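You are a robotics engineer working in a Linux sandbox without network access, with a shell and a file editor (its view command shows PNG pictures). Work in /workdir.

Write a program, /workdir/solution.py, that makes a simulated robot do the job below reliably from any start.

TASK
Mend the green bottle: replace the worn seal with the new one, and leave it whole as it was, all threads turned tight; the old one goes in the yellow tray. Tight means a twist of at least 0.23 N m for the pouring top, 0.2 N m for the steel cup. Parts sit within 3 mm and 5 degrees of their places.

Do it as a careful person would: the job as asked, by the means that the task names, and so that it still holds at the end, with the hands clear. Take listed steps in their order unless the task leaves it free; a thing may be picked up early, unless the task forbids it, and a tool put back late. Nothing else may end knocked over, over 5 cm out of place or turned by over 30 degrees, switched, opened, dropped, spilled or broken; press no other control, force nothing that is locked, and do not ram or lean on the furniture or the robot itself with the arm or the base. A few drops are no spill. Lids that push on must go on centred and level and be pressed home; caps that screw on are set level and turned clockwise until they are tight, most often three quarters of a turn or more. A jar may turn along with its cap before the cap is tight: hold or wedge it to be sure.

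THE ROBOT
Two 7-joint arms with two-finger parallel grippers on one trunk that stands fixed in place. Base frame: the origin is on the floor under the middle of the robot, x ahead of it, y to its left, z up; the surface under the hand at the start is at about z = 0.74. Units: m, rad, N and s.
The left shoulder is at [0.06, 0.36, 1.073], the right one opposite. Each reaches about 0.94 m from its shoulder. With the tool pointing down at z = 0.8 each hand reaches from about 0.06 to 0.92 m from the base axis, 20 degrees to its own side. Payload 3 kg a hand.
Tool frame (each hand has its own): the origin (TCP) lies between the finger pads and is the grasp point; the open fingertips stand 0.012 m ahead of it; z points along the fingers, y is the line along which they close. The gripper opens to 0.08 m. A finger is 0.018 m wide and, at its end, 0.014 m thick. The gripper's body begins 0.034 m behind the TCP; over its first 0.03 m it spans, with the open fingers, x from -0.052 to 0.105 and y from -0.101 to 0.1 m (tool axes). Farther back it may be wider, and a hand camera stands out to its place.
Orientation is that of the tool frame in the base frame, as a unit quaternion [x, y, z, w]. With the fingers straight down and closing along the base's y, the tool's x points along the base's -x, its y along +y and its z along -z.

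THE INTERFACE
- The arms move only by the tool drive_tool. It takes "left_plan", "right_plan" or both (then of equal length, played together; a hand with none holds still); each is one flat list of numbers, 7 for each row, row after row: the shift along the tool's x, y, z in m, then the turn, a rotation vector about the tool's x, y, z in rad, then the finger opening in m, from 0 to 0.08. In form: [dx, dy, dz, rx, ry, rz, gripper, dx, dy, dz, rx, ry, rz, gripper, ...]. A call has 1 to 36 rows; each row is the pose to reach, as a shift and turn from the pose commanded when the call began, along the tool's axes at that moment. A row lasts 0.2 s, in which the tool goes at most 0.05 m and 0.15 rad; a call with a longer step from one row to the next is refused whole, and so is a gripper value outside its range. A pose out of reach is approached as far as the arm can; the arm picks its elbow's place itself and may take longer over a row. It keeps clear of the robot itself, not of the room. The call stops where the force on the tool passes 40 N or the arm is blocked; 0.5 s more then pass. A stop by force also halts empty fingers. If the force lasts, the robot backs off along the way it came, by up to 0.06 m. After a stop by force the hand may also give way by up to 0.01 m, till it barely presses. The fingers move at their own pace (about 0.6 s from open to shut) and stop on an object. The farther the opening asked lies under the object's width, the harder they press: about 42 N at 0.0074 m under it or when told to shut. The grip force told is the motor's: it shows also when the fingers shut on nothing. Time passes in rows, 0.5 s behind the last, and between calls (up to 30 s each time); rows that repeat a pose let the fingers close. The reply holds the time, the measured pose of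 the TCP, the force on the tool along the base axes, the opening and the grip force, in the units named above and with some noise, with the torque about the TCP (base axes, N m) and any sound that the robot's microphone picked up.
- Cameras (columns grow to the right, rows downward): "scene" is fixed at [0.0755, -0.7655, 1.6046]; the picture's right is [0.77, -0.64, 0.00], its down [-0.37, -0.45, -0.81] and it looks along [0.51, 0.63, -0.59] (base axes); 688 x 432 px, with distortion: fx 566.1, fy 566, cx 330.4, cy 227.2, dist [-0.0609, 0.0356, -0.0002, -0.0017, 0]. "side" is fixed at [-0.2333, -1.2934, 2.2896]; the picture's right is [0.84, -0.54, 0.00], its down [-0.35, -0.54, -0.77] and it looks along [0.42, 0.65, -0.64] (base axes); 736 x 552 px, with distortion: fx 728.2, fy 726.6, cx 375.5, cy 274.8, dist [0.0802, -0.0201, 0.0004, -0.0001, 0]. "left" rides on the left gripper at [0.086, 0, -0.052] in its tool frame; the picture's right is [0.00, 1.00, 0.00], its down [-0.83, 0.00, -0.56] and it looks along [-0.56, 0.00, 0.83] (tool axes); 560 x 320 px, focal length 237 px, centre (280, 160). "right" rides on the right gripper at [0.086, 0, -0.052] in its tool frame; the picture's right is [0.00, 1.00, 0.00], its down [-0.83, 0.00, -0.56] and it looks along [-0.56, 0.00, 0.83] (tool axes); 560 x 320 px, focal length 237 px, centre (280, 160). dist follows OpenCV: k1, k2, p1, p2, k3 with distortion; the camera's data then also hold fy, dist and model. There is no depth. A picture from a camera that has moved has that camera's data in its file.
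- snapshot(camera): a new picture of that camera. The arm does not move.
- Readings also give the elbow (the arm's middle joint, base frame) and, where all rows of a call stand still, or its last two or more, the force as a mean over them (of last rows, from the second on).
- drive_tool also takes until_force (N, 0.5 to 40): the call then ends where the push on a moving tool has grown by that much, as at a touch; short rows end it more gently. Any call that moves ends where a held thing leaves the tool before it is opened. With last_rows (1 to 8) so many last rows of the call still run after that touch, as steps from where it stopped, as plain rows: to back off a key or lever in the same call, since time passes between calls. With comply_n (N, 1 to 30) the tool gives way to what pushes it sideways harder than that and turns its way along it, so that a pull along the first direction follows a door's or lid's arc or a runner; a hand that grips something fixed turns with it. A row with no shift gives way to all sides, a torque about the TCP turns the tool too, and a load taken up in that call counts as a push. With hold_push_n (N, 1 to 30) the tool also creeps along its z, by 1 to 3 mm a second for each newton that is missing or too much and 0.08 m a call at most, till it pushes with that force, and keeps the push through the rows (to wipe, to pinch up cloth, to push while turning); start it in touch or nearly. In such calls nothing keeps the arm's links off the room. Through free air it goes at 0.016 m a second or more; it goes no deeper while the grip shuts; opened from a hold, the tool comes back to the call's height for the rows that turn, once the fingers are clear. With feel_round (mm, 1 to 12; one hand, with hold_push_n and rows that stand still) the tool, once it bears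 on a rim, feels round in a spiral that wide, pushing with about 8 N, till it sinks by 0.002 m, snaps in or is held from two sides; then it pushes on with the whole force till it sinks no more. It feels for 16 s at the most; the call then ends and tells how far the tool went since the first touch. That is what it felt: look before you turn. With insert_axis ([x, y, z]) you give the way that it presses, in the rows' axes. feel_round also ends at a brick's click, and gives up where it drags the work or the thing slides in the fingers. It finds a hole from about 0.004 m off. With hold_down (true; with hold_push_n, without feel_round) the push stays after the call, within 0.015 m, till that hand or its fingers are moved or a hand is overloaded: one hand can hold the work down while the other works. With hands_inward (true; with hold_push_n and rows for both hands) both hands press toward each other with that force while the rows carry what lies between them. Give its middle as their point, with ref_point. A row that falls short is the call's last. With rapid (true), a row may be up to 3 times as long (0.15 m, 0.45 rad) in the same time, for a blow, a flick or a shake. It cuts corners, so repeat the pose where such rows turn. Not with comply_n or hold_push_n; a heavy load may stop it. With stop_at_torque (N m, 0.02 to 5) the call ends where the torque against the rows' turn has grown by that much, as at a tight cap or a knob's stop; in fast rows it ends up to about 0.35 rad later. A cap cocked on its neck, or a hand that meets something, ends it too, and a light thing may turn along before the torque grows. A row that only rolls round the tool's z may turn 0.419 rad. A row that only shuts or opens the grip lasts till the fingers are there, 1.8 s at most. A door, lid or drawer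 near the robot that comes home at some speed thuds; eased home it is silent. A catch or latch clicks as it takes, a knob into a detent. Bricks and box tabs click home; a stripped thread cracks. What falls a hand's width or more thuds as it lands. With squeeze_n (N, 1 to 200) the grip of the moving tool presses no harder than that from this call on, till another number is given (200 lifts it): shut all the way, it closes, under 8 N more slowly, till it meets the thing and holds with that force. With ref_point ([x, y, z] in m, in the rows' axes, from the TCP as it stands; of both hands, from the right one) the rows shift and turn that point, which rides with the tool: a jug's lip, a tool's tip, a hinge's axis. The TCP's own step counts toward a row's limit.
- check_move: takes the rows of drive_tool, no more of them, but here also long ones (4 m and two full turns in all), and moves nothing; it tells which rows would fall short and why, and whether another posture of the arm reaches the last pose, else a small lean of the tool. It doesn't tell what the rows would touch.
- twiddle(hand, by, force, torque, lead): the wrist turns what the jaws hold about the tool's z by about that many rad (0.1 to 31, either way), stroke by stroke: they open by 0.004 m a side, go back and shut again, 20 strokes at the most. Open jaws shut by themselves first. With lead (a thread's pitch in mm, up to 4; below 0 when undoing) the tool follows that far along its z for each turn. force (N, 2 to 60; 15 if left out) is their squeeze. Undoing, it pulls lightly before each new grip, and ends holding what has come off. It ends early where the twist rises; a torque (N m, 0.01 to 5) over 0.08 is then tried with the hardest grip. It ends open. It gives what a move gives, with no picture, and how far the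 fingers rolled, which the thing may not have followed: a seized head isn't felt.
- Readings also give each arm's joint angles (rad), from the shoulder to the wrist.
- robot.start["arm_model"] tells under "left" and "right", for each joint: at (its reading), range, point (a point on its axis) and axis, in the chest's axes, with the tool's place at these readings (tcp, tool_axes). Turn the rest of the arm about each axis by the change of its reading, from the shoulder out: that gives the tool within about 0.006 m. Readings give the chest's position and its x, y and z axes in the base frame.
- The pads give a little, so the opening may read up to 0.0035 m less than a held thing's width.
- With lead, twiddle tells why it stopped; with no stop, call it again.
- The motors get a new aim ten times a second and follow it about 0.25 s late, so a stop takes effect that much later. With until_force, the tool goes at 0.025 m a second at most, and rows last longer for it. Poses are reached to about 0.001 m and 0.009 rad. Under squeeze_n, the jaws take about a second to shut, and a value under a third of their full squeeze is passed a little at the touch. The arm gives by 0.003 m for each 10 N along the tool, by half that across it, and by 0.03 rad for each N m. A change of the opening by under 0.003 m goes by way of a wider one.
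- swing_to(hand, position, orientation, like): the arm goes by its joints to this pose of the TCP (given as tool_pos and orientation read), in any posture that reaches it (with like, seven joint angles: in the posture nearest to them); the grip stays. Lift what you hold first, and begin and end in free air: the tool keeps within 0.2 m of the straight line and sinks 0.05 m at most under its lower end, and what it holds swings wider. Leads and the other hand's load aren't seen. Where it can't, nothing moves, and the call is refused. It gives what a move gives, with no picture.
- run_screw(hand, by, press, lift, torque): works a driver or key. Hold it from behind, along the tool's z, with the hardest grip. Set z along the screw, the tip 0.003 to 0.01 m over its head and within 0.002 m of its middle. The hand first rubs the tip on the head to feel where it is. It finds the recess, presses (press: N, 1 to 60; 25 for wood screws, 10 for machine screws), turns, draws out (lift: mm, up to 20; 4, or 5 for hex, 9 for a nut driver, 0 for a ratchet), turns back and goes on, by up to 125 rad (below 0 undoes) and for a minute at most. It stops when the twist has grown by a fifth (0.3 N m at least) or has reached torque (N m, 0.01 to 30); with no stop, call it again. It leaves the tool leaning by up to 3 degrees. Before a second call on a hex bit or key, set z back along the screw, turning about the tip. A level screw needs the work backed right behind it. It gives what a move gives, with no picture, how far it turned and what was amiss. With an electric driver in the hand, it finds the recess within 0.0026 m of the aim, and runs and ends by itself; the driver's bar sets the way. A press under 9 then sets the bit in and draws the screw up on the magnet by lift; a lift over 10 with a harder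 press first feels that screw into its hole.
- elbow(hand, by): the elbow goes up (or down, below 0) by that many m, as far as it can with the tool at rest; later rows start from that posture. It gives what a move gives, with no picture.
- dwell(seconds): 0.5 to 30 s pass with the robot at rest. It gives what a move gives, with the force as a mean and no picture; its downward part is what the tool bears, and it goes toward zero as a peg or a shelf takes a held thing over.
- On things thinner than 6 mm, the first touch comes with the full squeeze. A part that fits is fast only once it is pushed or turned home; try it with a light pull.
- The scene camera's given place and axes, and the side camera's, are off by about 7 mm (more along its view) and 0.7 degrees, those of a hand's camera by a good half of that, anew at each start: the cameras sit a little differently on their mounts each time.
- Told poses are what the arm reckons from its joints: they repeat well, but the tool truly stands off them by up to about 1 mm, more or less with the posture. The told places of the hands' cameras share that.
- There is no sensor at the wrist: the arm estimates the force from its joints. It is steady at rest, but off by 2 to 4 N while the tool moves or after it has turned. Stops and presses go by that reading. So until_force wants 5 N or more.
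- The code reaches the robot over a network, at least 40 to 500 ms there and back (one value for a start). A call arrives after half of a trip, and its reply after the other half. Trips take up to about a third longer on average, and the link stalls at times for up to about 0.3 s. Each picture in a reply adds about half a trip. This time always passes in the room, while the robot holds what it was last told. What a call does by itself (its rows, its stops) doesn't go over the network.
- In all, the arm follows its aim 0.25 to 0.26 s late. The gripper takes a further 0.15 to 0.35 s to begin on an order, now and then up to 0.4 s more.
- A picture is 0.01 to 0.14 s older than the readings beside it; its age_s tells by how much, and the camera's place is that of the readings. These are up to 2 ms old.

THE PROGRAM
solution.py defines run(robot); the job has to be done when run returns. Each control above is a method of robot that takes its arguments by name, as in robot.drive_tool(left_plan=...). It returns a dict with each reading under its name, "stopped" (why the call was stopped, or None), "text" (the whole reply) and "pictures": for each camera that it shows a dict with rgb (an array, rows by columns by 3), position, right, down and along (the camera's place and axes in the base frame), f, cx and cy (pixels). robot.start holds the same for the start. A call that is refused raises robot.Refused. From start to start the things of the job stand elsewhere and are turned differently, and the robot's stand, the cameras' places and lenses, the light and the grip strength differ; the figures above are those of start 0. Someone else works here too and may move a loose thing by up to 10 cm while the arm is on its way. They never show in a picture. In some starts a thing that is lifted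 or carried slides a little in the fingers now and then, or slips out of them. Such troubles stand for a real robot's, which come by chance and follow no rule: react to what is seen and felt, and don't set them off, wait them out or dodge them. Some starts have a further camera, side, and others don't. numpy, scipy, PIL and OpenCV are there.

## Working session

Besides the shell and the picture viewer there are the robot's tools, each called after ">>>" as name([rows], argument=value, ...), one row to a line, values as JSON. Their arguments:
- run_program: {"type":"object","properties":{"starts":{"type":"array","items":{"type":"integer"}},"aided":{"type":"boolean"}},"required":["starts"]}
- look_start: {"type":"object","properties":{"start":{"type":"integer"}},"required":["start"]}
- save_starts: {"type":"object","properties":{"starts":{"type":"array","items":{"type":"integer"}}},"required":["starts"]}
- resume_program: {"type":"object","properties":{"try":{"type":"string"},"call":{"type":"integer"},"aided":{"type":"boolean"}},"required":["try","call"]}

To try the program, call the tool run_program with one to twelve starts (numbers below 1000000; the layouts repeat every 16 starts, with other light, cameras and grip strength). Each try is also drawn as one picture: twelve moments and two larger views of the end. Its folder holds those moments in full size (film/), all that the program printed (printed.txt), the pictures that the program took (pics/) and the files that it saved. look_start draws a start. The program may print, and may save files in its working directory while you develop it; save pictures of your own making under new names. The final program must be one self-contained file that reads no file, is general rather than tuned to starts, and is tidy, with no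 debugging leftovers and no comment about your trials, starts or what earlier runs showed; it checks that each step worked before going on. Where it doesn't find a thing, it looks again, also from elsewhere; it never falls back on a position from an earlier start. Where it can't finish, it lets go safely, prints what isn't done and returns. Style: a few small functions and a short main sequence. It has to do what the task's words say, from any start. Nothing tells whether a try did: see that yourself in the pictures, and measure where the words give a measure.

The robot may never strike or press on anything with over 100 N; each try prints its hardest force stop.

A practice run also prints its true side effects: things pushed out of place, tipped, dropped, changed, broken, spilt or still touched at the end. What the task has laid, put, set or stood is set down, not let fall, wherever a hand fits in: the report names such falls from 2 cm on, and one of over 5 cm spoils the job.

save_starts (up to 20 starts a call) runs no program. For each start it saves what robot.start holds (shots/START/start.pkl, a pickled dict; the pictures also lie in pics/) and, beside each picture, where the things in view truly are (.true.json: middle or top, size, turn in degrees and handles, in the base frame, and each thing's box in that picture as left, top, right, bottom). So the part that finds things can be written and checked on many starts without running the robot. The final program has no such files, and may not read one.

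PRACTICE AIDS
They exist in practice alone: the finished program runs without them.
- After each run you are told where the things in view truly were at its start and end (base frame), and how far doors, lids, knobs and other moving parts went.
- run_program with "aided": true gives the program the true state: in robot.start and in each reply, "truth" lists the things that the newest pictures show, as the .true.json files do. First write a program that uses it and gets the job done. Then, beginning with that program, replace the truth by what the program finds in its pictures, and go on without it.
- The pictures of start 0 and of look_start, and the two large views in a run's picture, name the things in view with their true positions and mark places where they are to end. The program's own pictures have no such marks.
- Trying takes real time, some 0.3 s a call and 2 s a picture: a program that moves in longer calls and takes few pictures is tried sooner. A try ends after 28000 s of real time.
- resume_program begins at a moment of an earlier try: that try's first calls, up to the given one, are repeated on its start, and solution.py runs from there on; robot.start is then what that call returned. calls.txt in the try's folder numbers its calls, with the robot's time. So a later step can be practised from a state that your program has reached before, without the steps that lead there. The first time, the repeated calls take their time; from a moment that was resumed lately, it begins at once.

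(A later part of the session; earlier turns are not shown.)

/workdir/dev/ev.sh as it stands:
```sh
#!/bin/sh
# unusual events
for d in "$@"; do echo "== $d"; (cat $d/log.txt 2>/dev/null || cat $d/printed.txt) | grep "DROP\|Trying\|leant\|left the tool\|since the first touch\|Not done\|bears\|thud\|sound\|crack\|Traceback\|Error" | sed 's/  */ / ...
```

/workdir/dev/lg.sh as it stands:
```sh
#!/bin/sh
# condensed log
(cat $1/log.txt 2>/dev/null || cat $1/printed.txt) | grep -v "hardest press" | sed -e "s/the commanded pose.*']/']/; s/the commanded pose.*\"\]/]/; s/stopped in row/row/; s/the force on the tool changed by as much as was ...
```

>>> run_program(starts=[100,103,105,107,109,110], aided=true)

```text
start 100: the program ran to its end; ended at 2380 s after 1193 calls; force stops 0; side effects: none; picture: runs/029_start100/film.png
truly, at the start (base frame, m): vacuum bottle middle [0.565, -0.084, 0.808], turned -72.0 degrees; new seal middle [0.684, -0.124, 0.745], turned -178.0 degrees; steel cup middle [0.565, -0.084, 0.881], turned -72.0 degrees; scrap tray top [0.698, -0.013, 0.744], turned -176.0 degrees; seal card middle [0.692, -0.229, 0.743], turned -93.0 degrees; yellow baby t-shirt middle [0.723, -0.529, 0.763], its own corners (two of the hem, then the upper outer ends) [[0.779, -0.578, 0.775], [0.627, -0.58, 0.742], [0.709, -0.434, 0.741], [0.798, -0.561, 0.767]], the middle of its top edge [0.79, -0.575, 0.742], 25% lying open; yellow tray middle [0.698, -0.013, 0.751], turned -176.0 degrees
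truly, at the end (base frame, m): vacuum bottle middle [0.568, -0.085, 0.808], turned -78.0 degrees; new seal middle [0.568, -0.085, 0.86], turned -9.0 degrees; steel cup middle [0.568, -0.085, 0.881], turned -32.0 degrees; worn seal middle [0.711, -0.011, 0.749], turned -18.0 degrees; scrap tray top [0.714, -0.01, 0.744], turned -169.0 degrees; seal card middle [0.692, -0.229, 0.743], turned -93.0 degrees; yellow tray middle [0.714, -0.01, 0.751], turned -169.0 degrees; leaflet middle [0.907, -0.104, 0.873], turned -92.0 degrees; red baby t-shirt middle [0.723, 0.417, 0.76], its own corners (two of the hem, then the upper outer ends) [[0.679, 0.438, 0.741], [0.711, 0.435, 0.742], [0.661, 0.448, 0.743], [0.754, 0.363, 0.741]], the middle of its top edge [0.73, 0.486, 0.742], 28% lying open
 318.6 DROP new seal at [ 0.5541 -0.0847  0.9606] -> [0.552, -0.085, 0.874] tilt 39
 512.6       >> left ['the left tool went since the first touch: [0.0012, 0.004, -0.0216]', 'stopped in row 2 (left hand): it sank and bears again, or
 517.1 RESULT new seal 4 [0.567, -0.083, 0.861] 179
 555.3 DROP pouring top at [ 0.5797 -0.0813  0.96  ] -> [0.623, -0.067, 0.755] tilt 180
The pouring top bears a twist of 0.49 N m.
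2115.7 RESULT pouring top 18 [0.461, -0.091, 0.88] 0
2154.2 DROP steel cup at [ 0.4646 -0.0826  0.9599] -> [0.495, -0.029, 0.765] tilt 0
The steel cup bears a twist of 0.68 N m.
2366.3 RESULT steel cup 4 [0.461, -0.092, 0.881] 0
The bottle is mended.

start 103: the program ran to its end; ended at 3035 s after 1460 calls; force stops 0; side effects: none; picture: runs/029_start103/film.png
truly, at the start (base frame, m): vacuum bottle middle [0.741, 0.053, 0.808], turned -50.0 degrees; new seal middle [0.583, -0.045, 0.745], turned -92.0 degrees; steel cup middle [0.741, 0.053, 0.881], turned -50.0 degrees; scrap tray top [0.662, 0.213, 0.744], turned -84.0 degrees; yellow tray middle [0.662, 0.213, 0.751], turned -84.0 degrees; seal card middle [0.67, -0.161, 0.743], turned -116.0 degrees; red baby t-shirt middle [0.723, 0.517, 0.76], its own corners (two of the hem, then the upper outer ends) [[0.679, 0.538, 0.741], [0.711, 0.534, 0.742], [0.661, 0.547, 0.743], [0.754, 0.463, 0.741]], the middle of its top edge [0.731, 0.586, 0.742], 28% lying open; leaflet middle [0.909, 0.06, 0.873], turned -86.0 degrees
truly, at the end (base frame, m): vacuum bottle middle [0.611, 0.026, 0.808], turned -56.0 degrees; new seal middle [0.61, 0.026, 0.86], turned -103.0 degrees; pouring top middle [0.806, 0.089, 0.767], turned -75.0 degrees; steel cup middle [0.46, 0.33, 0.765], turned 2.0 degrees; worn seal middle [0.662, 0.213, 0.749], turned -82.0 degrees; scrap tray top [0.662, 0.213, 0.744], turned -84.0 degrees; red baby t-shirt middle [0.723, 0.517, 0.76], its own corners (two of the hem, then the upper outer ends) [[0.679, 0.538, 0.741], [0.711, 0.534, 0.742], [0.661, 0.547, 0.743], [0.754, 0.463, 0.741]], the middle of its top edge [0.731, 0.586, 0.742], 28% lying open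; yellow baby t-shirt middle [0.723, -0.43, 0.763], its own corners (two of the hem, then the upper outer ends) [[0.779, -0.478, 0.775], [0.627, -0.48, 0.742], [0.709, -0.334, 0.741], [0.798, -0.461, 0.767]], the middle of its top edge [0.789, -0.475, 0.742], 25% lying open
 329.0 DROP new seal at [0.7382 0.0463 0.9597] -> [0.737, 0.045, 0.875] tilt 37
 399.7 RESULT new seal 1 [0.741, 0.051, 0.86] 0
 440.6 DROP pouring top at [0.7447 0.0543 0.9596] -> [0.806, 0.089, 0.767] tilt 120
Not done: screw on the pouring top; screw on the steel cup

start 105: the program ran to its end; ended at 1709 s after 741 calls; force stops 0; side effects: none; picture: runs/029_start105/film.png
truly, at the start (base frame, m): vacuum bottle middle [0.613, -0.037, 0.808], turned -108.0 degrees; new seal middle [0.829, -0.087, 0.745], turned -86.0 degrees; steel cup middle [0.613, -0.037, 0.881], turned -108.0 degrees; scrap tray top [0.779, 0.209, 0.744], turned -121.0 degrees; yellow tray middle [0.779, 0.209, 0.751], turned -121.0 degrees; seal card middle [0.736, -0.151, 0.743], turned -90.0 degrees
truly, at the end (base frame, m): vacuum bottle middle [0.614, -0.036, 0.808], turned -100.0 degrees; new seal middle [0.43, 0.143, 0.766], turned -54.0 degrees; pouring top middle [0.55, 0.13, 0.755], turned -92.0 degrees; steel cup middle [0.461, 0.239, 0.765], turned -69.0 degrees; worn seal middle [0.779, 0.21, 0.749], turned -53.0 degrees; scrap tray top [0.779, 0.209, 0.744], turned -121.0 degrees; seal card middle [0.736, -0.151, 0.743], turned -90.0 degrees; yellow tray middle [0.779, 0.209, 0.751], turned -121.0 degrees; leaflet middle [0.984, 0.02, 0.873], turned -93.0 degrees
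 365.8 DROP new seal at [ 0.5992 -0.0332  0.9595] -> [0.597, -0.034, 0.874] tilt 39
Not done: fit the new seal; screw on the pouring top; screw on the steel cup

start 107: the program ran to its end; ended at 1659 s after 870 calls; force stops 0; side effects: none; picture: runs/029_start107/film.png
truly, at the start (base frame, m): vacuum bottle middle [0.644, -0.071, 0.808], turned -95.0 degrees; new seal middle [0.78, -0.002, 0.745], turned -176.0 degrees; steel cup middle [0.644, -0.071, 0.881], turned -95.0 degrees; scrap tray top [0.695, 0.124, 0.744], turned -125.0 degrees; seal card middle [0.699, -0.23, 0.743], turned -92.0 degrees; yellow baby t-shirt middle [0.773, -0.53, 0.763], its own corners (two of the hem, then the upper outer ends) [[0.829, -0.578, 0.775], [0.677, -0.58, 0.742], [0.759, -0.434, 0.741], [0.848, -0.561, 0.767]], the middle of its top edge [0.839, -0.575, 0.742], 25% lying open; yellow tray middle [0.695, 0.124, 0.751], turned -125.0 degrees
truly, at the end (base frame, m): vacuum bottle middle [0.643, -0.071, 0.808], turned -93.0 degrees; new seal middle [0.642, -0.071, 0.86], turned 70.0 degrees; steel cup middle [0.643, -0.071, 0.881], turned 67.0 degrees; worn seal middle [0.695, 0.129, 0.749], turned -50.0 degrees; scrap tray top [0.695, 0.128, 0.744], turned -126.0 degrees; seal card middle [0.699, -0.23, 0.743], turned -92.0 degrees; leaflet middle [0.923, 0.001, 0.873], turned -90.0 degrees; yellow tray middle [0.695, 0.128, 0.751], turned -126.0 degrees
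 315.9 DROP new seal at [ 0.6287 -0.0713  0.9605] -> [0.628, -0.069, 0.874] tilt 39
1156.6 RESULT new seal 12 [0.661, -0.056, 0.86] 0
1192.6 DROP pouring top at [ 0.6506 -0.0608  0.96  ] -> [0.459, -0.109, 0.755] tilt 180
The pouring top bears a twist of 0.63 N m.
1443.8 RESULT pouring top 5 [0.661, -0.056, 0.88] 0
1480.0 DROP steel cup at [ 0.6638 -0.0476  0.9596] -> [0.767, 0.038, 0.765] tilt 0
The steel cup bears a twist of 0.63 N m.
1648.0 RESULT steel cup 3 [0.661, -0.056, 0.881] 0
The bottle is mended.

start 109: the program ran to its end; ended at 716 s after 411 calls; force stops 0; side effects: flask seal worn was dropped, not set down; picture: runs/029_start109/film.png
truly, at the start (base frame, m): vacuum bottle middle [0.706, 0.011, 0.808], turned -30.0 degrees; new seal middle [0.749, -0.117, 0.745], turned 86.0 degrees; steel cup middle [0.706, 0.011, 0.881], turned -30.0 degrees; scrap tray top [0.626, 0.137, 0.744], turned -81.0 degrees; red baby t-shirt middle [0.723, 0.417, 0.76], its own corners (two of the hem, then the upper outer ends) [[0.679, 0.438, 0.741], [0.711, 0.435, 0.742], [0.661, 0.448, 0.743], [0.754, 0.363, 0.741]], the middle of its top edge [0.73, 0.486, 0.742], 28% lying open; seal card middle [0.632, -0.259, 0.743], turned -95.0 degrees; yellow tray middle [0.626, 0.137, 0.751], turned -81.0 degrees; leaflet middle [0.899, -0.149, 0.873], turned -90.0 degrees
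truly, at the end (base frame, m): vacuum bottle middle [0.731, 0.109, 0.77], turned -15.0 degrees; new seal middle [0.586, 0.08, 0.76], turned 59.0 degrees; pouring top middle [0.549, 0.269, 0.755], turned 15.0 degrees; steel cup middle [0.441, 0.29, 0.765], turned 17.0 degrees; worn seal middle [0.632, 0.15, 0.749], turned 52.0 degrees; scrap tray top [0.626, 0.137, 0.744], turned -81.0 degrees; leaflet middle [0.899, -0.149, 0.873], turned -90.0 degrees; yellow tray middle [0.626, 0.137, 0.751], turned -81.0 degrees; seal card middle [0.632, -0.259, 0.743], turned -95.0 degrees; red baby t-shirt middle [0.723, 0.417, 0.76], its own corners (two of the hem, then the upper outer ends) [[0.679, 0.438, 0.741], [0.711, 0.435, 0.742], [0.661, 0.448, 0.743], [0.754, 0.363, 0.741]], the middle of its top edge [0.73, 0.486, 0.742], 28% lying open
 360.1 DROP new seal at [0.6936 0.0139 0.9599] -> [0.692, 0.014, 0.875] tilt 37
Not done: fit the new seal; screw on the pouring top; screw on the steel cup

start 110: the program ran to its end; ended at 983 s after 556 calls; force stops 0; side effects: none; picture: runs/029_start110/film.png
truly, at the start (base frame, m): vacuum bottle middle [0.751, -0.073, 0.808], turned -109.0 degrees; new seal middle [0.686, -0.234, 0.75], turned -24.0 degrees; steel cup middle [0.751, -0.073, 0.881], turned -109.0 degrees; scrap tray top [0.775, 0.1, 0.744], turned 14.0 degrees; yellow tray middle [0.775, 0.1, 0.751], turned 14.0 degrees; seal card middle [0.736, -0.229, 0.743], turned -97.0 degrees
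truly, at the end (base frame, m): vacuum bottle middle [0.7, -0.049, 0.808], turned -107.0 degrees; new seal middle [0.423, 0.132, 0.766], turned 127.0 degrees; pouring top middle [0.42, 0.23, 0.755], turned -95.0 degrees; steel cup middle [0.55, 0.11, 0.765], turned -55.0 degrees; worn seal middle [0.773, 0.101, 0.749], turned -29.0 degrees; scrap tray top [0.775, 0.1, 0.744], turned 14.0 degrees; seal card middle [0.736, -0.229, 0.743], turned -97.0 degrees; yellow tray middle [0.775, 0.1, 0.751], turned 14.0 degrees; leaflet middle [0.99, -0.002, 0.873], turned -91.0 degrees
 297.5 DROP new seal at [ 0.6914 -0.0518  0.9603] -> [0.691, -0.052, 0.875] tilt 37
Not done: fit the new seal; screw on the pouring top; screw on the steel cup
```

```bash
cd /workdir; for s in 105 110 109; do echo "=== $s"; dev/lg.sh runs/029_start$s | sed -n '/DROP new/,$p' | grep -v "spot\|find_tray\|choose_az\|slide_bottle\|measure bottle" | cut -c1-165 | head -75; done
```

```text
=== 105
 365.8 DROP new seal at [ 0.5992 -0.0332 0.9595] -> [0.597, -0.034, 0.874] tilt 39
Trying again: forced.
 373.4 measure neck [ 0.6122 -0.0359 0.855 ] like 0.65 err [ 0.2 1.1 -0.5] tilt 0.0/0
 385.6 ** moved new seal [0.597, -0.034, 0.874] -> [0.611, -0.038, 0.874] tilt 31
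 389.4 ** moved new seal [0.611, -0.038, 0.874] -> [0.615, -0.038, 0.899] tilt 26
 389.4 >> left ['row 14 (left hand): FORCE'] F [-2.1 4.1 -3.4] p [ 0.6138 -0.037 0.8977]
 391.3 ** moved new seal [0.615, -0.038, 0.899] -> [0.613, -0.037, 0.891] tilt 24
 398.2 grip left new seal False w 0.0585 f 23.6
Trying again: the new seal isn't on the bottle.
 437.6 ** moved vacuum bottle [0.615, -0.037, 0.825] -> [0.616, -0.036, 0.808] tilt 0
 437.6 ** moved new seal [0.613, -0.037, 0.891] -> [0.614, -0.035, 0.874] tilt 19
 538.6 grip right bottle True w 0.0593 f 23.0
 545.6 measure neck [ 0.6145 -0.0349 0.855 ] like 0.92 err [ 0.5 1.1 -0.5] tilt 0.0/0
 545.6 best_grip left new seal [0.73 0.175] cost 4.59 lean,yaw [-18.0, -95.0]
 564.5 best_grip left new seal [0.73 0.175] cost 4.47 lean,yaw [-18.0, -95.0]
 564.5 best_grip right new seal [0.73 0.175] cost inf lean,yaw None
 573.0 measure new seal [0.8037 0.0714 0.7293] like 0.29 err [ 190.7 106.4 -139.7] tilt 24.0/19
Trying again: the new seal isn't where it was.
Trying again: the new seal isn't seen.
 745.2 grip right bottle True w 0.0589 f 22.8
 752.9 measure neck [ 0.6125 -0.0349 0.855 ] like 0.91 err [-0.5 1.1 -0.5] tilt 0.0/1
 769.2 ** moved new seal [0.613, -0.036, 0.873] -> [0.614, -0.034, 0.906] tilt 18
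 769.2 best_grip left new seal [0.44 0.13] cost 0.74 lean,yaw [0.0, -51.0]
 774.0 ++ in hand new seal [-0.3 -0.8 17.6] tilt 91 at [0.4404 0.1277 0.7906]
 775.4 see_load new seal hang 15.1 tilt 11.4 err [ 10.9 -15.2 2.4] tilt 11.4/91
 778.4 ++ in hand new seal [-10. -1.7 8.4] tilt 90 at [0.43 0.1458 0.7694]
 781.1 ++ in hand new seal [-0.3 -0.2 -2. ] tilt 90 at [0.43 0.1444 0.759 ]
 781.1 >> left ['row 9 (left hand): FORCE'] F [-1.9 2.1 -0.3] p [0.43 0.1444 0.759 ]
Trying again: the new seal left the fingers.
 793.0 measure neck [ 0.6096 -0.0406 0.855 ] like 0.34 err [ -4.4 -5.6 -38.5] tilt 0.0/1
 799.8 >> left ['row 11 (left hand): FORCE'] F [2.2 0. 0.1] p [ 0.6127 -0.0355 0.8765]
 801.9 grip left new seal False w 0.0589 f 23.3
Trying again: the new seal isn't on the bottle.
 841.0 ** moved vacuum bottle [0.613, -0.036, 0.842] -> [0.612, -0.035, 0.808] tilt 0
Trying again: the new seal isn't seen.
 943.9 grip right bottle True w 0.0589 f 23.1
 951.5 measure neck [ 0.6115 -0.0338 0.855 ] like 0.93 err [ 0.5 0.2 -0.5] tilt 0.0/0
 959.9 grip left new seal False w 0.0391 f 23.3
Trying again: the new seal isn't on the bottle.
Trying again: the new seal isn't seen.
1106.6 grip right bottle True w 0.0589 f 22.9
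1113.9 measure neck [ 0.6142 -0.0327 0.855 ] like 0.95 err [ 0.2 1.3 -0.5] tilt 0.0/1
1122.3 grip left new seal False w 0.0391 f 22.9
Trying again: the new seal isn't on the bottle.
Trying again: the new seal isn't seen.
1269.6 grip right bottle True w 0.0597 f 23.0
1276.8 measure neck [ 0.611 -0.0319 0.855 ] like 0.94 err [-0. 1.1 -0.5] tilt 0.0/0
1285.5 grip left new seal False w 0.0399 f 23.2
Trying again: the new seal isn't on the bottle.
1429.2 grip right bottle True w 0.0589 f 22.9
1436.8 measure neck [ 0.6091 -0.0305 0.855 ] like 0.93 err [-0.9 2.5 -0.5] tilt 0.0/1
1436.8 best_grip left new seal [0.435 0.145] cost 1.23 lean,yaw [0.0, 40.0]
1448.0 measure new seal [0.4322 0.1456 0.7671] like 0.81 err [2.2 2.6 6.1] tilt 90.5/90
1451.5 measure new seal [0.4334 0.1466 0.765 ] like 0.79 err [3.4 3.6 4. ] tilt 89.4/90
1457.5 grip left new seal False w 0.0000 f 17.2
Trying again: the new seal isn't in the hand.
1471.2 measure neck [ 0.6096 -0.0318 0.855 ] like 0.93 err [ 0.6 1.2 -0.5] tilt 0.0/1
1471.2 best_grip left new seal [0.4334 0.1466] cost 1.30 lean,yaw [0.0, 40.0]
1481.9 measure new seal [0.4325 0.1465 0.7663] like 0.81 err [2.5 3.5 5.3] tilt 90.2/90
1485.6 measure new seal [0.4332 0.1466 0.7652] like 0.79 err [3.2 3.6 4.2] tilt 89.4/90
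1491.5 grip left new seal False w 0.0000 f 18.0
Trying again: the new seal isn't in the hand.
1504.6 measure neck [ 0.6097 -0.0317 0.855 ] like 0.93 err [ 0.7 1.3 -0.5] tilt 0.0/1
1504.6 best_grip left new seal [0.4332 0.1466] cost 1.25 lean,yaw [0.0, 40.0]
1515.3 measure new seal [0.434 0.147 0.7646] like 0.79 err [4. 4. 3.6] tilt 89.1/90
1518.8 measure new seal [0.433 0.1465 0.7656] like 0.79 err [3. 3.5 4.6] tilt 89.7/90
1524.6 grip left new seal False w 0.0000 f 18.2
Trying again: the new seal isn't in the hand.
1538.2 measure neck [ 0.6096 -0.032 0.855 ] like 0.93 err [ 0.6 1. -0.5] tilt 0.0/1
1538.2 best_grip left new seal [0.433 0.1465] cost 1.23 lean,yaw [0.0, 40.0]
1549.1 measure new seal [0.4336 0.147 0.7653] like 0.80 err [3.6 4. 4.3] tilt 89.6/90
1552.7 measure new seal [0.4335 0.1466 0.7653] like 0.79 err [3.5 3.6 4.3] tilt 89.4/90
1558.7 grip left new seal False w 0.0000 f 18.2
Trying again: the new seal isn't in the hand.
1572.0 measure neck [ 0.6096 -0.032 0.855 ] like 0.93 err [ 0.6 1. -0.5] tilt 0.0/1
=== 110
 297.5 DROP new seal at [ 0.6914 -0.0518 0.9603] -> [0.691, -0.052, 0.875] tilt 37
Trying again: forced.
 303.6 measure neck [ 0.7005 -0.0519 0.855 ] like 0.62 err [ 0.5 1.1 -0.5] tilt 0.0/1
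 314.1 ** moved new seal [0.691, -0.052, 0.875] -> [0.697, -0.053, 0.876] tilt 37
 318.2 ** moved new seal [0.697, -0.053, 0.876] -> [0.699, -0.055, 0.901] tilt 113
 318.2 best_grip left new seal [0.43 0.12] cost 0.45 lean,yaw [0.0, -53.0]
 322.0 ++ in hand new seal [-0.3 0.9 18.2] tilt 91 at [0.4301 0.1207 0.7842]
 323.1 see_load new seal hang 2.4 tilt 23.4 err [ 7.4 -12.1 15.8] tilt 23.4/91
 325.3 ++ in hand new seal [1. 1.1 0.6] tilt 90 at [0.4217 0.1315 0.7616]
 327.0 ++ in hand new seal [ 0.4 0. -1.7] tilt 90 at [0.4232 0.1317 0.7593]
 327.0 >> left ['row 6 (left hand): FORCE'] F [-1.5 0.2 1.4] p [0.4232 0.1317 0.7593]
Trying again: the new seal left the fingers.
 336.5 measure neck [ 0.6979 -0.0572 0.855 ] like 0.93 err [-2.1 -5.2 -3.5] tilt 0.0/2
 343.2 grip left new seal False w 0.0583 f 24.5
Trying again: the new seal isn't on the bottle.
 463.9 grip right bottle True w 0.0598 f 31.0
 470.4 measure neck [ 0.7006 -0.0479 0.855 ] like 0.94 err [ 0.6 1.1 -0.5] tilt 0.0/1
 470.4 best_grip left new seal [0.43 0.14] cost 1.20 lean,yaw [0.0, 39.0]
 479.6 measure new seal [0.4267 0.1343 0.7646] like 0.83 err [3.7 2.3 3.6] tilt 89.0/90
 482.0 measure new seal [0.4266 0.1341 0.7654] like 0.80 err [3.6 2.1 4.4] tilt 89.0/90
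 488.1 grip left new seal False w 0.0000 f 0.0
Trying again: the new seal isn't in the hand.
 500.9 measure neck [ 0.7006 -0.0479 0.855 ] like 0.95 err [ 0.6 1.1 -0.5] tilt 0.0/1
 500.9 best_grip left new seal [0.4266 0.1341] cost 0.84 lean,yaw [0.0, 38.0]
 509.9 measure new seal [0.4267 0.1341 0.7653] like 0.83 err [3.7 2.1 4.3] tilt 89.2/90
 512.4 measure new seal [0.4268 0.1343 0.765 ] like 0.79 err [3.8 2.3 4. ] tilt 89.1/90
 518.2 grip left new seal False w 0.0000 f 23.7
Trying again: the new seal isn't in the hand.
 531.1 measure neck [ 0.7007 -0.048 0.855 ] like 0.95 err [ 0.7 1. -0.5] tilt 0.0/1
 531.1 best_grip left new seal [0.4268 0.1343] cost 0.85 lean,yaw [0.0, 38.0]
 540.2 measure new seal [0.4263 0.1344 0.7653] like 0.83 err [3.3 2.4 4.3] tilt 89.2/90
 542.5 measure new seal [0.4265 0.1339 0.7655] like 0.80 err [3.5 1.9 4.5] tilt 89.7/90
 548.4 grip left new seal False w 0.0000 f 0.0
Trying again: the new seal isn't in the hand.
 561.2 measure neck [ 0.7005 -0.0478 0.855 ] like 0.94 err [ 0.5 1.2 -0.5] tilt 0.0/1
 561.2 best_grip left new seal [0.4265 0.1339] cost 1.06 lean,yaw [0.0, 38.0]
 570.6 measure new seal [0.4261 0.134 0.7657] like 0.83 err [3.1 2. 4.7] tilt 89.5/90
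 573.0 measure new seal [0.4266 0.1341 0.7654] like 0.80 err [3.6 2.1 4.4] tilt 89.2/90
 578.9 grip left new seal False w 0.0000 f 0.2
Trying again: the new seal isn't in the hand.
 591.7 measure neck [ 0.7006 -0.0479 0.855 ] like 0.94 err [ 0.6 1.1 -0.5] tilt 0.0/1
 591.7 best_grip left new seal [0.4266 0.1341] cost 0.68 lean,yaw [0.0, 38.0]
 600.9 measure new seal [0.4266 0.1342 0.765 ] like 0.83 err [3.6 2.2 4. ] tilt 89.1/90
 603.3 measure new seal [0.4266 0.1342 0.7651] like 0.80 err [3.6 2.2 4.1] tilt 89.0/90
 609.1 grip left new seal False w 0.0000 f 0.0
Trying again: the new seal isn't in the hand.
 622.0 measure neck [ 0.7006 -0.0478 0.855 ] like 0.94 err [ 0.6 1.2 -0.5] tilt 0.0/1
 622.0 best_grip left new seal [0.4266 0.1342] cost 1.05 lean,yaw [0.0, 38.0]
 631.2 measure new seal [0.4271 0.1346 0.7645] like 0.82 err [4.1 2.6 3.5] tilt 88.8/90
 633.5 measure new seal [0.4266 0.1345 0.7656] like 0.80 err [3.6 2.5 4.6] tilt 89.3/90
 639.3 grip left new seal False w 0.0000 f 0.1
Trying again: the new seal isn't in the hand.
 651.7 measure neck [ 0.7005 -0.0476 0.855 ] like 0.94 err [ 0.5 1.4 -0.5] tilt 0.0/1
 651.7 best_grip left new seal [0.4266 0.1345] cost 1.09 lean,yaw [0.0, 38.0]
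 660.9 measure new seal [0.4265 0.1341 0.7654] like 0.83 err [3.5 2.1 4.4] tilt 89.3/90
 663.3 measure new seal [0.4266 0.1341 0.7652] like 0.80 err [3.6 2.1 4.2] tilt 89.1/90
 669.1 grip left new seal False w 0.0000 f 0.1
Trying again: the new seal isn't in the hand.
 681.8 measure neck [ 0.7006 -0.0486 0.855 ] like 0.94 err [ 0.6 0.4 -0.5] tilt 0.0/1
 681.8 best_grip left new seal [0.4266 0.1341] cost 0.96 lean,yaw [0.0, 38.0]
 691.0 measure new seal [0.4263 0.1341 0.7655] like 0.82 err [3.3 2.1 4.5] tilt 89.2/90
 693.6 measure new seal [0.4265 0.1344 0.7656] like 0.80 err [3.5 2.4 4.6] tilt 89.2/90
 699.3 grip left new seal False w 0.0000 f 0.1
Trying again: the new seal isn't in the hand.
 712.0 measure neck [ 0.7007 -0.0479 0.855 ] like 0.95 err [ 0.7 1.1 -0.5] tilt 0.0/1
 712.0 best_grip left new seal [0.4265 0.1344] cost 0.98 lean,yaw [0.0, 38.0]
 721.2 measure new seal [0.427 0.1344 0.7647] like 0.82 err [4. 2.4 3.7] tilt 88.9/90
 723.5 measure new seal [0.4263 0.134 0.7655] like 0.80 err [3.3 2. 4.5] tilt 89.3/90
 729.3 grip left new seal False w 0.0000 f 0.0
Trying again: the new seal isn't in the hand.
 741.7 measure neck [ 0.7005 -0.048 0.855 ] like 0.94 err [ 0.5 1. -0.5] tilt 0.0/1
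 741.7 best_grip left new seal [0.4263 0.134 ] cost 1.08 lean,yaw [0.0, 38.0]
 751.2 measure new seal [0.4268 0.1342 0.7647] like 0.82 err [3.8 2.2 3.7] tilt 88.9/90
 753.5 measure new seal [0.4265 0.1342 0.7656] like 0.80 err [3.5 2.2 4.6] tilt 88.9/90
 759.1 grip left new seal False w 0.0000 f 0.1
=== 109
 360.1 DROP new seal at [0.6936 0.0139 0.9599] -> [0.692, 0.014, 0.875] tilt 37
Trying again: forced.
 366.4 measure neck [0.7052 0.0134 0.855 ] like 0.65 err [ 1.2 0.4 -0.5] tilt 0.0/0
 377.3 ** moved new seal [0.692, 0.014, 0.875] -> [0.703, 0.011, 0.874] tilt 31
 380.8 ** moved new seal [0.703, 0.011, 0.874] -> [0.705, 0.013, 0.901] tilt 24
 380.8 best_grip left new seal [0.43 0.18] cost 0.64 lean,yaw [0.0, -46.0]
 384.6 ++ in hand new seal [-304.3 78.6 -116.3] tilt 37 at [0.4315 0.1792 0.7914]
 385.8 see_load new seal hang 14.6 tilt 3.0 err [-264.6 159.9 -131.7] tilt 3.0/37
 388.2 ++ in hand new seal [-310.9 80.5 -142. ] tilt 37 at [0.4261 0.1828 0.765 ]
 390.8 ++ in hand new seal [-310.1 80.3 -155. ] tilt 37 at [0.4269 0.1824 0.752 ]
 390.8 >> left ['row 8 (left hand): FORCE'] F [-2.5 1.7 1.3] p [0.4269 0.1824 0.752 ]
Trying again: the new seal left the fingers.
 400.8 measure neck [0.6932 0.0231 0.855 ] like 0.33 err [-11.8 9.1 -37.5] tilt 0.0/1
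 405.9 ** moved new seal [0.699, 0.016, 0.912] -> [0.693, 0.018, 0.914] tilt 11
 405.9 >> left ['row 10 (left hand): FORCE'] F [ 0.4 -1.1 1.6] p [0.7067 0.0129 0.8888]
 407.9 grip left new seal False w 0.0589 f 27.0
Trying again: the new seal isn't on the bottle.
 411.1 ** moved new seal [0.693, 0.018, 0.912] -> [0.696, 0.017, 0.908] tilt 35
 445.0 ** moved vacuum bottle [0.702, 0.015, 0.842] -> [0.702, 0.013, 0.809] tilt 1
 445.0 ** moved new seal [0.696, 0.017, 0.908] -> [0.697, 0.013, 0.875] tilt 34
Trying again: the new seal isn't seen.
 537.0 grip right bottle True w 0.0586 f 27.1
 543.5 measure neck [0.7057 0.0139 0.855 ] like 0.56 err [ 1.7 0.9 -0.5] tilt 0.0/1
 558.1 ** moved new seal [0.702, 0.012, 0.875] -> [0.704, 0.012, 0.902] tilt 25
 558.1 best_grip left new seal [0.43 0.18] cost 0.62 lean,yaw [0.0, -46.0]
 562.1 ++ in hand new seal [-178.6 42.7 37.1] tilt 38 at [0.4311 0.1791 0.7909]
 563.2 see_load new seal hang 14.5 tilt 1.3 err [-151.6 96.2 21.2] tilt 1.3/38
 565.7 ++ in hand new seal [-183.5 44.3 10.3] tilt 38 at [0.4269 0.1817 0.7636]
 567.9 ++ in hand new seal [-184.7 42.8 -1.1] tilt 38 at [0.427 0.1832 0.7522]
Trying again: the new seal left the fingers.
 578.0 measure neck [0.7049 0.0153 0.855 ] like 0.41 err [ 0.9 2.3 -28.5] tilt 0.0/3
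 585.0 grip left new seal False w 0.0589 f 26.9
Trying again: the new seal isn't on the bottle.
 628.5 measure neck [0.7064 0.0156 0.855 ] like 0.34 err [ 2.4 2.6 -29.5] tilt 0.0/3
Trying again: the neck isn't seen in its place.
 634.3 measure neck [0.7058 0.0156 0.855 ] like 0.39 err [ 1.8 2.6 -29.5] tilt 0.0/3
Trying again: the neck isn't seen in its place.
 640.3 measure neck [0.7064 0.0153 0.855 ] like 0.36 err [ 2.4 2.3 -28.5] tilt 0.0/3
Trying again: the neck isn't seen in its place.
 646.1 measure neck [0.706 0.0155 0.855 ] like 0.36 err [ 2. 2.5 -28.5] tilt 0.0/3
Trying again: the neck isn't seen in its place.
 652.0 measure neck [0.7068 0.0157 0.855 ] like 0.36 err [ 2.8 2.7 -28.5] tilt 0.0/3
Trying again: the neck isn't seen in its place.
 657.9 measure neck [0.7061 0.0158 0.855 ] like 0.37 err [ 2.1 2.8 -28.5] tilt 0.0/3
Trying again: the neck isn't seen in its place.
 663.9 measure neck [0.7061 0.0156 0.855 ] like 0.36 err [ 2.1 2.6 -28.5] tilt 0.0/3
Trying again: the neck isn't seen in its place.
 669.8 measure neck [0.7056 0.0161 0.855 ] like 0.37 err [ 1.6 3.1 -28.5] tilt 0.0/3
Trying again: the neck isn't seen in its place.
 675.7 measure neck [0.7061 0.0158 0.855 ] like 0.38 err [ 2.1 2.8 -28.5] tilt 0.0/3
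Trying again: the neck isn't seen in its place.
 681.5 measure neck [0.7057 0.0161 0.855 ] like 0.40 err [ 1.7 3.1 -28.5] tilt 0.0/3
Trying again: the neck isn't seen in its place.
 687.5 measure neck [0.7053 0.016 0.855 ] like 0.37 err [ 1.3 3. -28.5] tilt 0.0/3
Trying again: the neck isn't seen in its place.
 693.4 measure neck [0.7057 0.016 0.855 ] like 0.37 err [ 1.7 3. -28.5] tilt 0.0/3
Trying again: the neck isn't seen in its place.
 699.2 measure neck [0.7056 0.0161 0.855 ] like 0.41 err [ 1.6 3.1 -28.5] tilt 0.0/3
Trying again: the neck isn't seen in its place.
 705.1 measure neck [0.7067 0.0156 0.855 ] like 0.37 err [ 2.7 2.6 -28.5] tilt 0.0/3
Trying again: the neck isn't seen in its place.
Not done: fit the new seal; screw on the pouring top; screw on the steel cup
 705.1 STEP free_hands [] cpu 101
 707.5 STEP stand_clear [] cpu 101
 713.0 ** moved vacuum bottle [0.704, 0.013, 0.837] -> [0.73, 0.108, 0.773] tilt 88
```

```bash
cd /workdir; dev/lg.sh runs/029_start109 | sed -n '/STEP discard/,/DROP new/p' | cut -c1-175 | head -60; dev/ev.sh runs/029_start100 runs/029_start103 runs/029_start107 | cut -c1-140
```

```text
 245.5 STEP discard ['worn seal'] cpu 13
 251.9 measure neck [0.7055 0.0142 0.855 ] like 1.00 err [ 1.5 1.2 -0.5] tilt 0.0/1
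 262.4 ** moved worn seal [0.704, 0.014, 0.861] -> [0.704, 0.014, 0.901] tilt 1
 262.4 best_grip left worn seal [0.6275 0.1392] cost 0.82 lean,yaw [0.0, -26.0]
 266.4 ++ in hand worn seal [ 0.5 -0.6 20.7] tilt 0 at [0.6278 0.1394 0.9597]
 267.6 find_tray [0.6259 0.1381] true [0.626, 0.137, 0.744]
 267.6 best_grip left worn seal [0.6259 0.1381] cost 0.79 lean,yaw [0.0, -26.0]
 270.0 ++ in hand worn seal [ 0.1 12.9 115.2] tilt 0 at [0.6268 0.1378 0.8592]
 270.0 >> left ['row 6 (left hand): the held thing left the tool'] F [ 2. -0.1 -0.2] p [0.6268 0.1378 0.8592]
Trying again: the left hand was stopped: row 6 (left hand): the held thing left the tool; the commanded pose is now the measured one.
 279.5 measure neck [0.7041 0.0128 0.855 ] like 0.94 err [ 0.1 0.8 -0.5] tilt 0.0/0
 286.2 grip left worn seal False w 0.0390 f 26.7
Trying again: the worn seal isn't on the bottle.
 305.9 spot worn seal [0.635 0.15 ] score 0.76 err [ 3. 0. -4.] tilt 0.0/0
 305.9 spot worn seal [0.62 0.155] score 0.74 err [-12. 5. 18.] tilt 0.0/0
 305.9 spot worn seal [0.625 0.15 ] score 0.36 err [-7. 0. 11.7] tilt 37.2/0
 305.9 spot worn seal [0.63 0.15] score 0.46 err [-2. 0. 11.7] tilt 37.2/0
 305.9 spot worn seal [0.63 0.155] score 0.50 err [-2. 5. 11.7] tilt 37.2/0
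 305.9 spot worn seal [0.635 0.155] score 0.53 err [ 3. 5. 11.7] tilt 37.2/0
 305.9 spot worn seal [0.63 0.155] score 0.55 err [-2. 5. 11.7] tilt 37.2/0
 305.9 spot worn seal [0.625 0.155] score 0.55 err [-7. 5. 21.8] tilt 83.1/0
 305.9 find_tray [0.6274 0.1396] true [0.626, 0.137, 0.744]
 323.8 measure worn seal [0.6329 0.1511 0.7456] like 0.68 err [0.9 1.1 1.6] tilt 2.9/0
 323.8 STEP drop_then_put_on ['new seal'] cpu 28
 330.8 measure neck [0.7041 0.0131 0.855 ] like 0.93 err [ 0.1 0.1 -0.5] tilt 0.0/0
 330.8 best_grip left new seal [0.4404 0.1799] cost 0.46 lean,yaw [0.0, -45.0]
 337.3 measure new seal [0.4418 0.1797 0.7391] like 0.83 err [ 0.8 -0.3 -0.9] tilt 2.7/0
 339.9 measure new seal [0.441 0.1804 0.7401] like 0.86 err [0. 0.4 0.1] tilt 1.0/0
 345.4 grip left new seal True w 0.0515 f 27.6
 346.7 ++ in hand new seal [ 0.4 -0.8 13.1] tilt 0 at [0.4408 0.1802 0.7931]
 351.7 ** moved new seal [0.694, 0.013, 0.901] -> [0.692, 0.014, 0.875] tilt 37
 360.1 grip left new seal False w 0.0000 f 20.7
 360.1 DROP new seal at [0.6936 0.0139 0.9599] -> [0.692, 0.014, 0.875] tilt 37
== runs/029_start100
 318.6 DROP new seal at [ 0.5541 -0.0847 0.9606] -> [0.552, -0.085, 0.874] tilt 39
Trying again: forced.
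Trying again: the new seal left the fingers.
Trying again: the new seal isn't on the bottle.
 457.0 >> left ['the left tool went since the first touch: [-0.0003, -0.0001, -0.0025]'] F [0.1 3.9 7.7] p [ 0.5646 -0.0923 0.8932]
Trying again: the new seal doesn't go down on its seat.
 512.6 >> left ['the left tool went since the first touch: [0.0012, 0.004, -0.0216]', 'stopped in row 2 (left hand): it sank and bears again
 555.3 DROP pouring top at [ 0.5797 -0.0813 0.96 ] -> [0.623, -0.067, 0.755] tilt 180
Trying again: forced.
Trying again: the pouring top isn't on the bottle.
Trying again: there is no room to pick up the pouring top.
Trying again: the pouring top isn't where it was.
Trying again: there is no room to pick up the pouring top.
Trying again: the pouring top isn't where it was.
Trying again: there is no room to pick up the pouring top.
Trying again: the pouring top lies 0.015 m from where it was.
Trying again: the pouring top has to be laid ready first.
Trying again: the pouring top lies 0.036 m from where it was.
Trying again: the pouring top has to be laid ready first.
1895.0 >> left ['stopped in row 8 (left hand): the held thing left the tool'] F [-0.7 0.1 0.7] p [0.5739 0.3097 0.8545]
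Trying again: the left hand was stopped: stopped in row 8 (left hand): the held thing left the tool; the commanded pose is now the measured 
Trying again: the pouring top isn't on the bottle.
Trying again: the pouring top has to be laid ready first.
The pouring top bears a twist of 0.49 N m.
2144.8 >> left ['heard: thud'] F [0.6 1.6 0.2] p [ 0.4649 -0.0827 0.9475]
2154.2 DROP steel cup at [ 0.4646 -0.0826 0.9599] -> [0.495, -0.029, 0.765] tilt 0
Trying again: forced.
Trying again: the steel cup isn't on the bottle.
Trying again: the steel cup lies another way up.
Trying again: the steel cup has to be laid ready first.
The steel cup bears a twist of 0.68 N m.
== runs/029_start103
 329.0 DROP new seal at [0.7382 0.0463 0.9597] -> [0.737, 0.045, 0.875] tilt 37
Trying again: forced.
 440.6 DROP pouring top at [0.7447 0.0543 0.9596] -> [0.806, 0.089, 0.767] tilt 120
Trying again: forced.
Trying again: the pouring top isn't on the bottle.
Trying again: there is no room to pick up the pouring top.
Trying again: the pouring top isn't where it was.
Trying again: there is no room to pick up the pouring top.
Trying again: the pouring top isn't where it was.
Trying again: there is no room to pick up the pouring top.
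Not done: screw on the pouring top; screw on the steel cup
== runs/029_start107
Trying again: the new seal lies 0.083 m from where it was.
 315.9 DROP new seal at [ 0.6287 -0.0713 0.9605] -> [0.628, -0.069, 0.874] tilt 39
Trying again: forced.
Trying again: the new seal isn't on the bottle.
Trying again: the new seal isn't seen.
Trying again: the new seal isn't on the bottle.
Trying again: the new seal isn't seen.
Trying again: the new seal isn't on the bottle.
Trying again: the new seal isn't seen.
Trying again: the new seal isn't on the bottle.
Trying again: the new seal isn't seen.
Trying again: the new seal isn't on the bottle.
Trying again: the new seal isn't seen.
1192.6 DROP pouring top at [ 0.6506 -0.0608 0.96 ] -> [0.459, -0.109, 0.755] tilt 180
Trying again: forced.
Trying again: the pouring top isn't on the bottle.
Trying again: the pouring top has to be laid ready first.
Trying again: the pouring top lies another way up.
Trying again: the pouring top has to be laid ready first.
The pouring top bears a twist of 0.63 N m.
1471.8 >> left ['heard: thud, thud'] F [ 0.3 1.3 -2. ] p [ 0.6635 -0.0483 0.9442]
1480.0 DROP steel cup at [ 0.6638 -0.0476 0.9596] -> [0.767, 0.038, 0.765] tilt 0
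Trying again: forced.
Trying again: the steel cup isn't on the bottle.
Trying again: the steel cup lies another way up.
The steel cup bears a twist of 0.63 N m.
```

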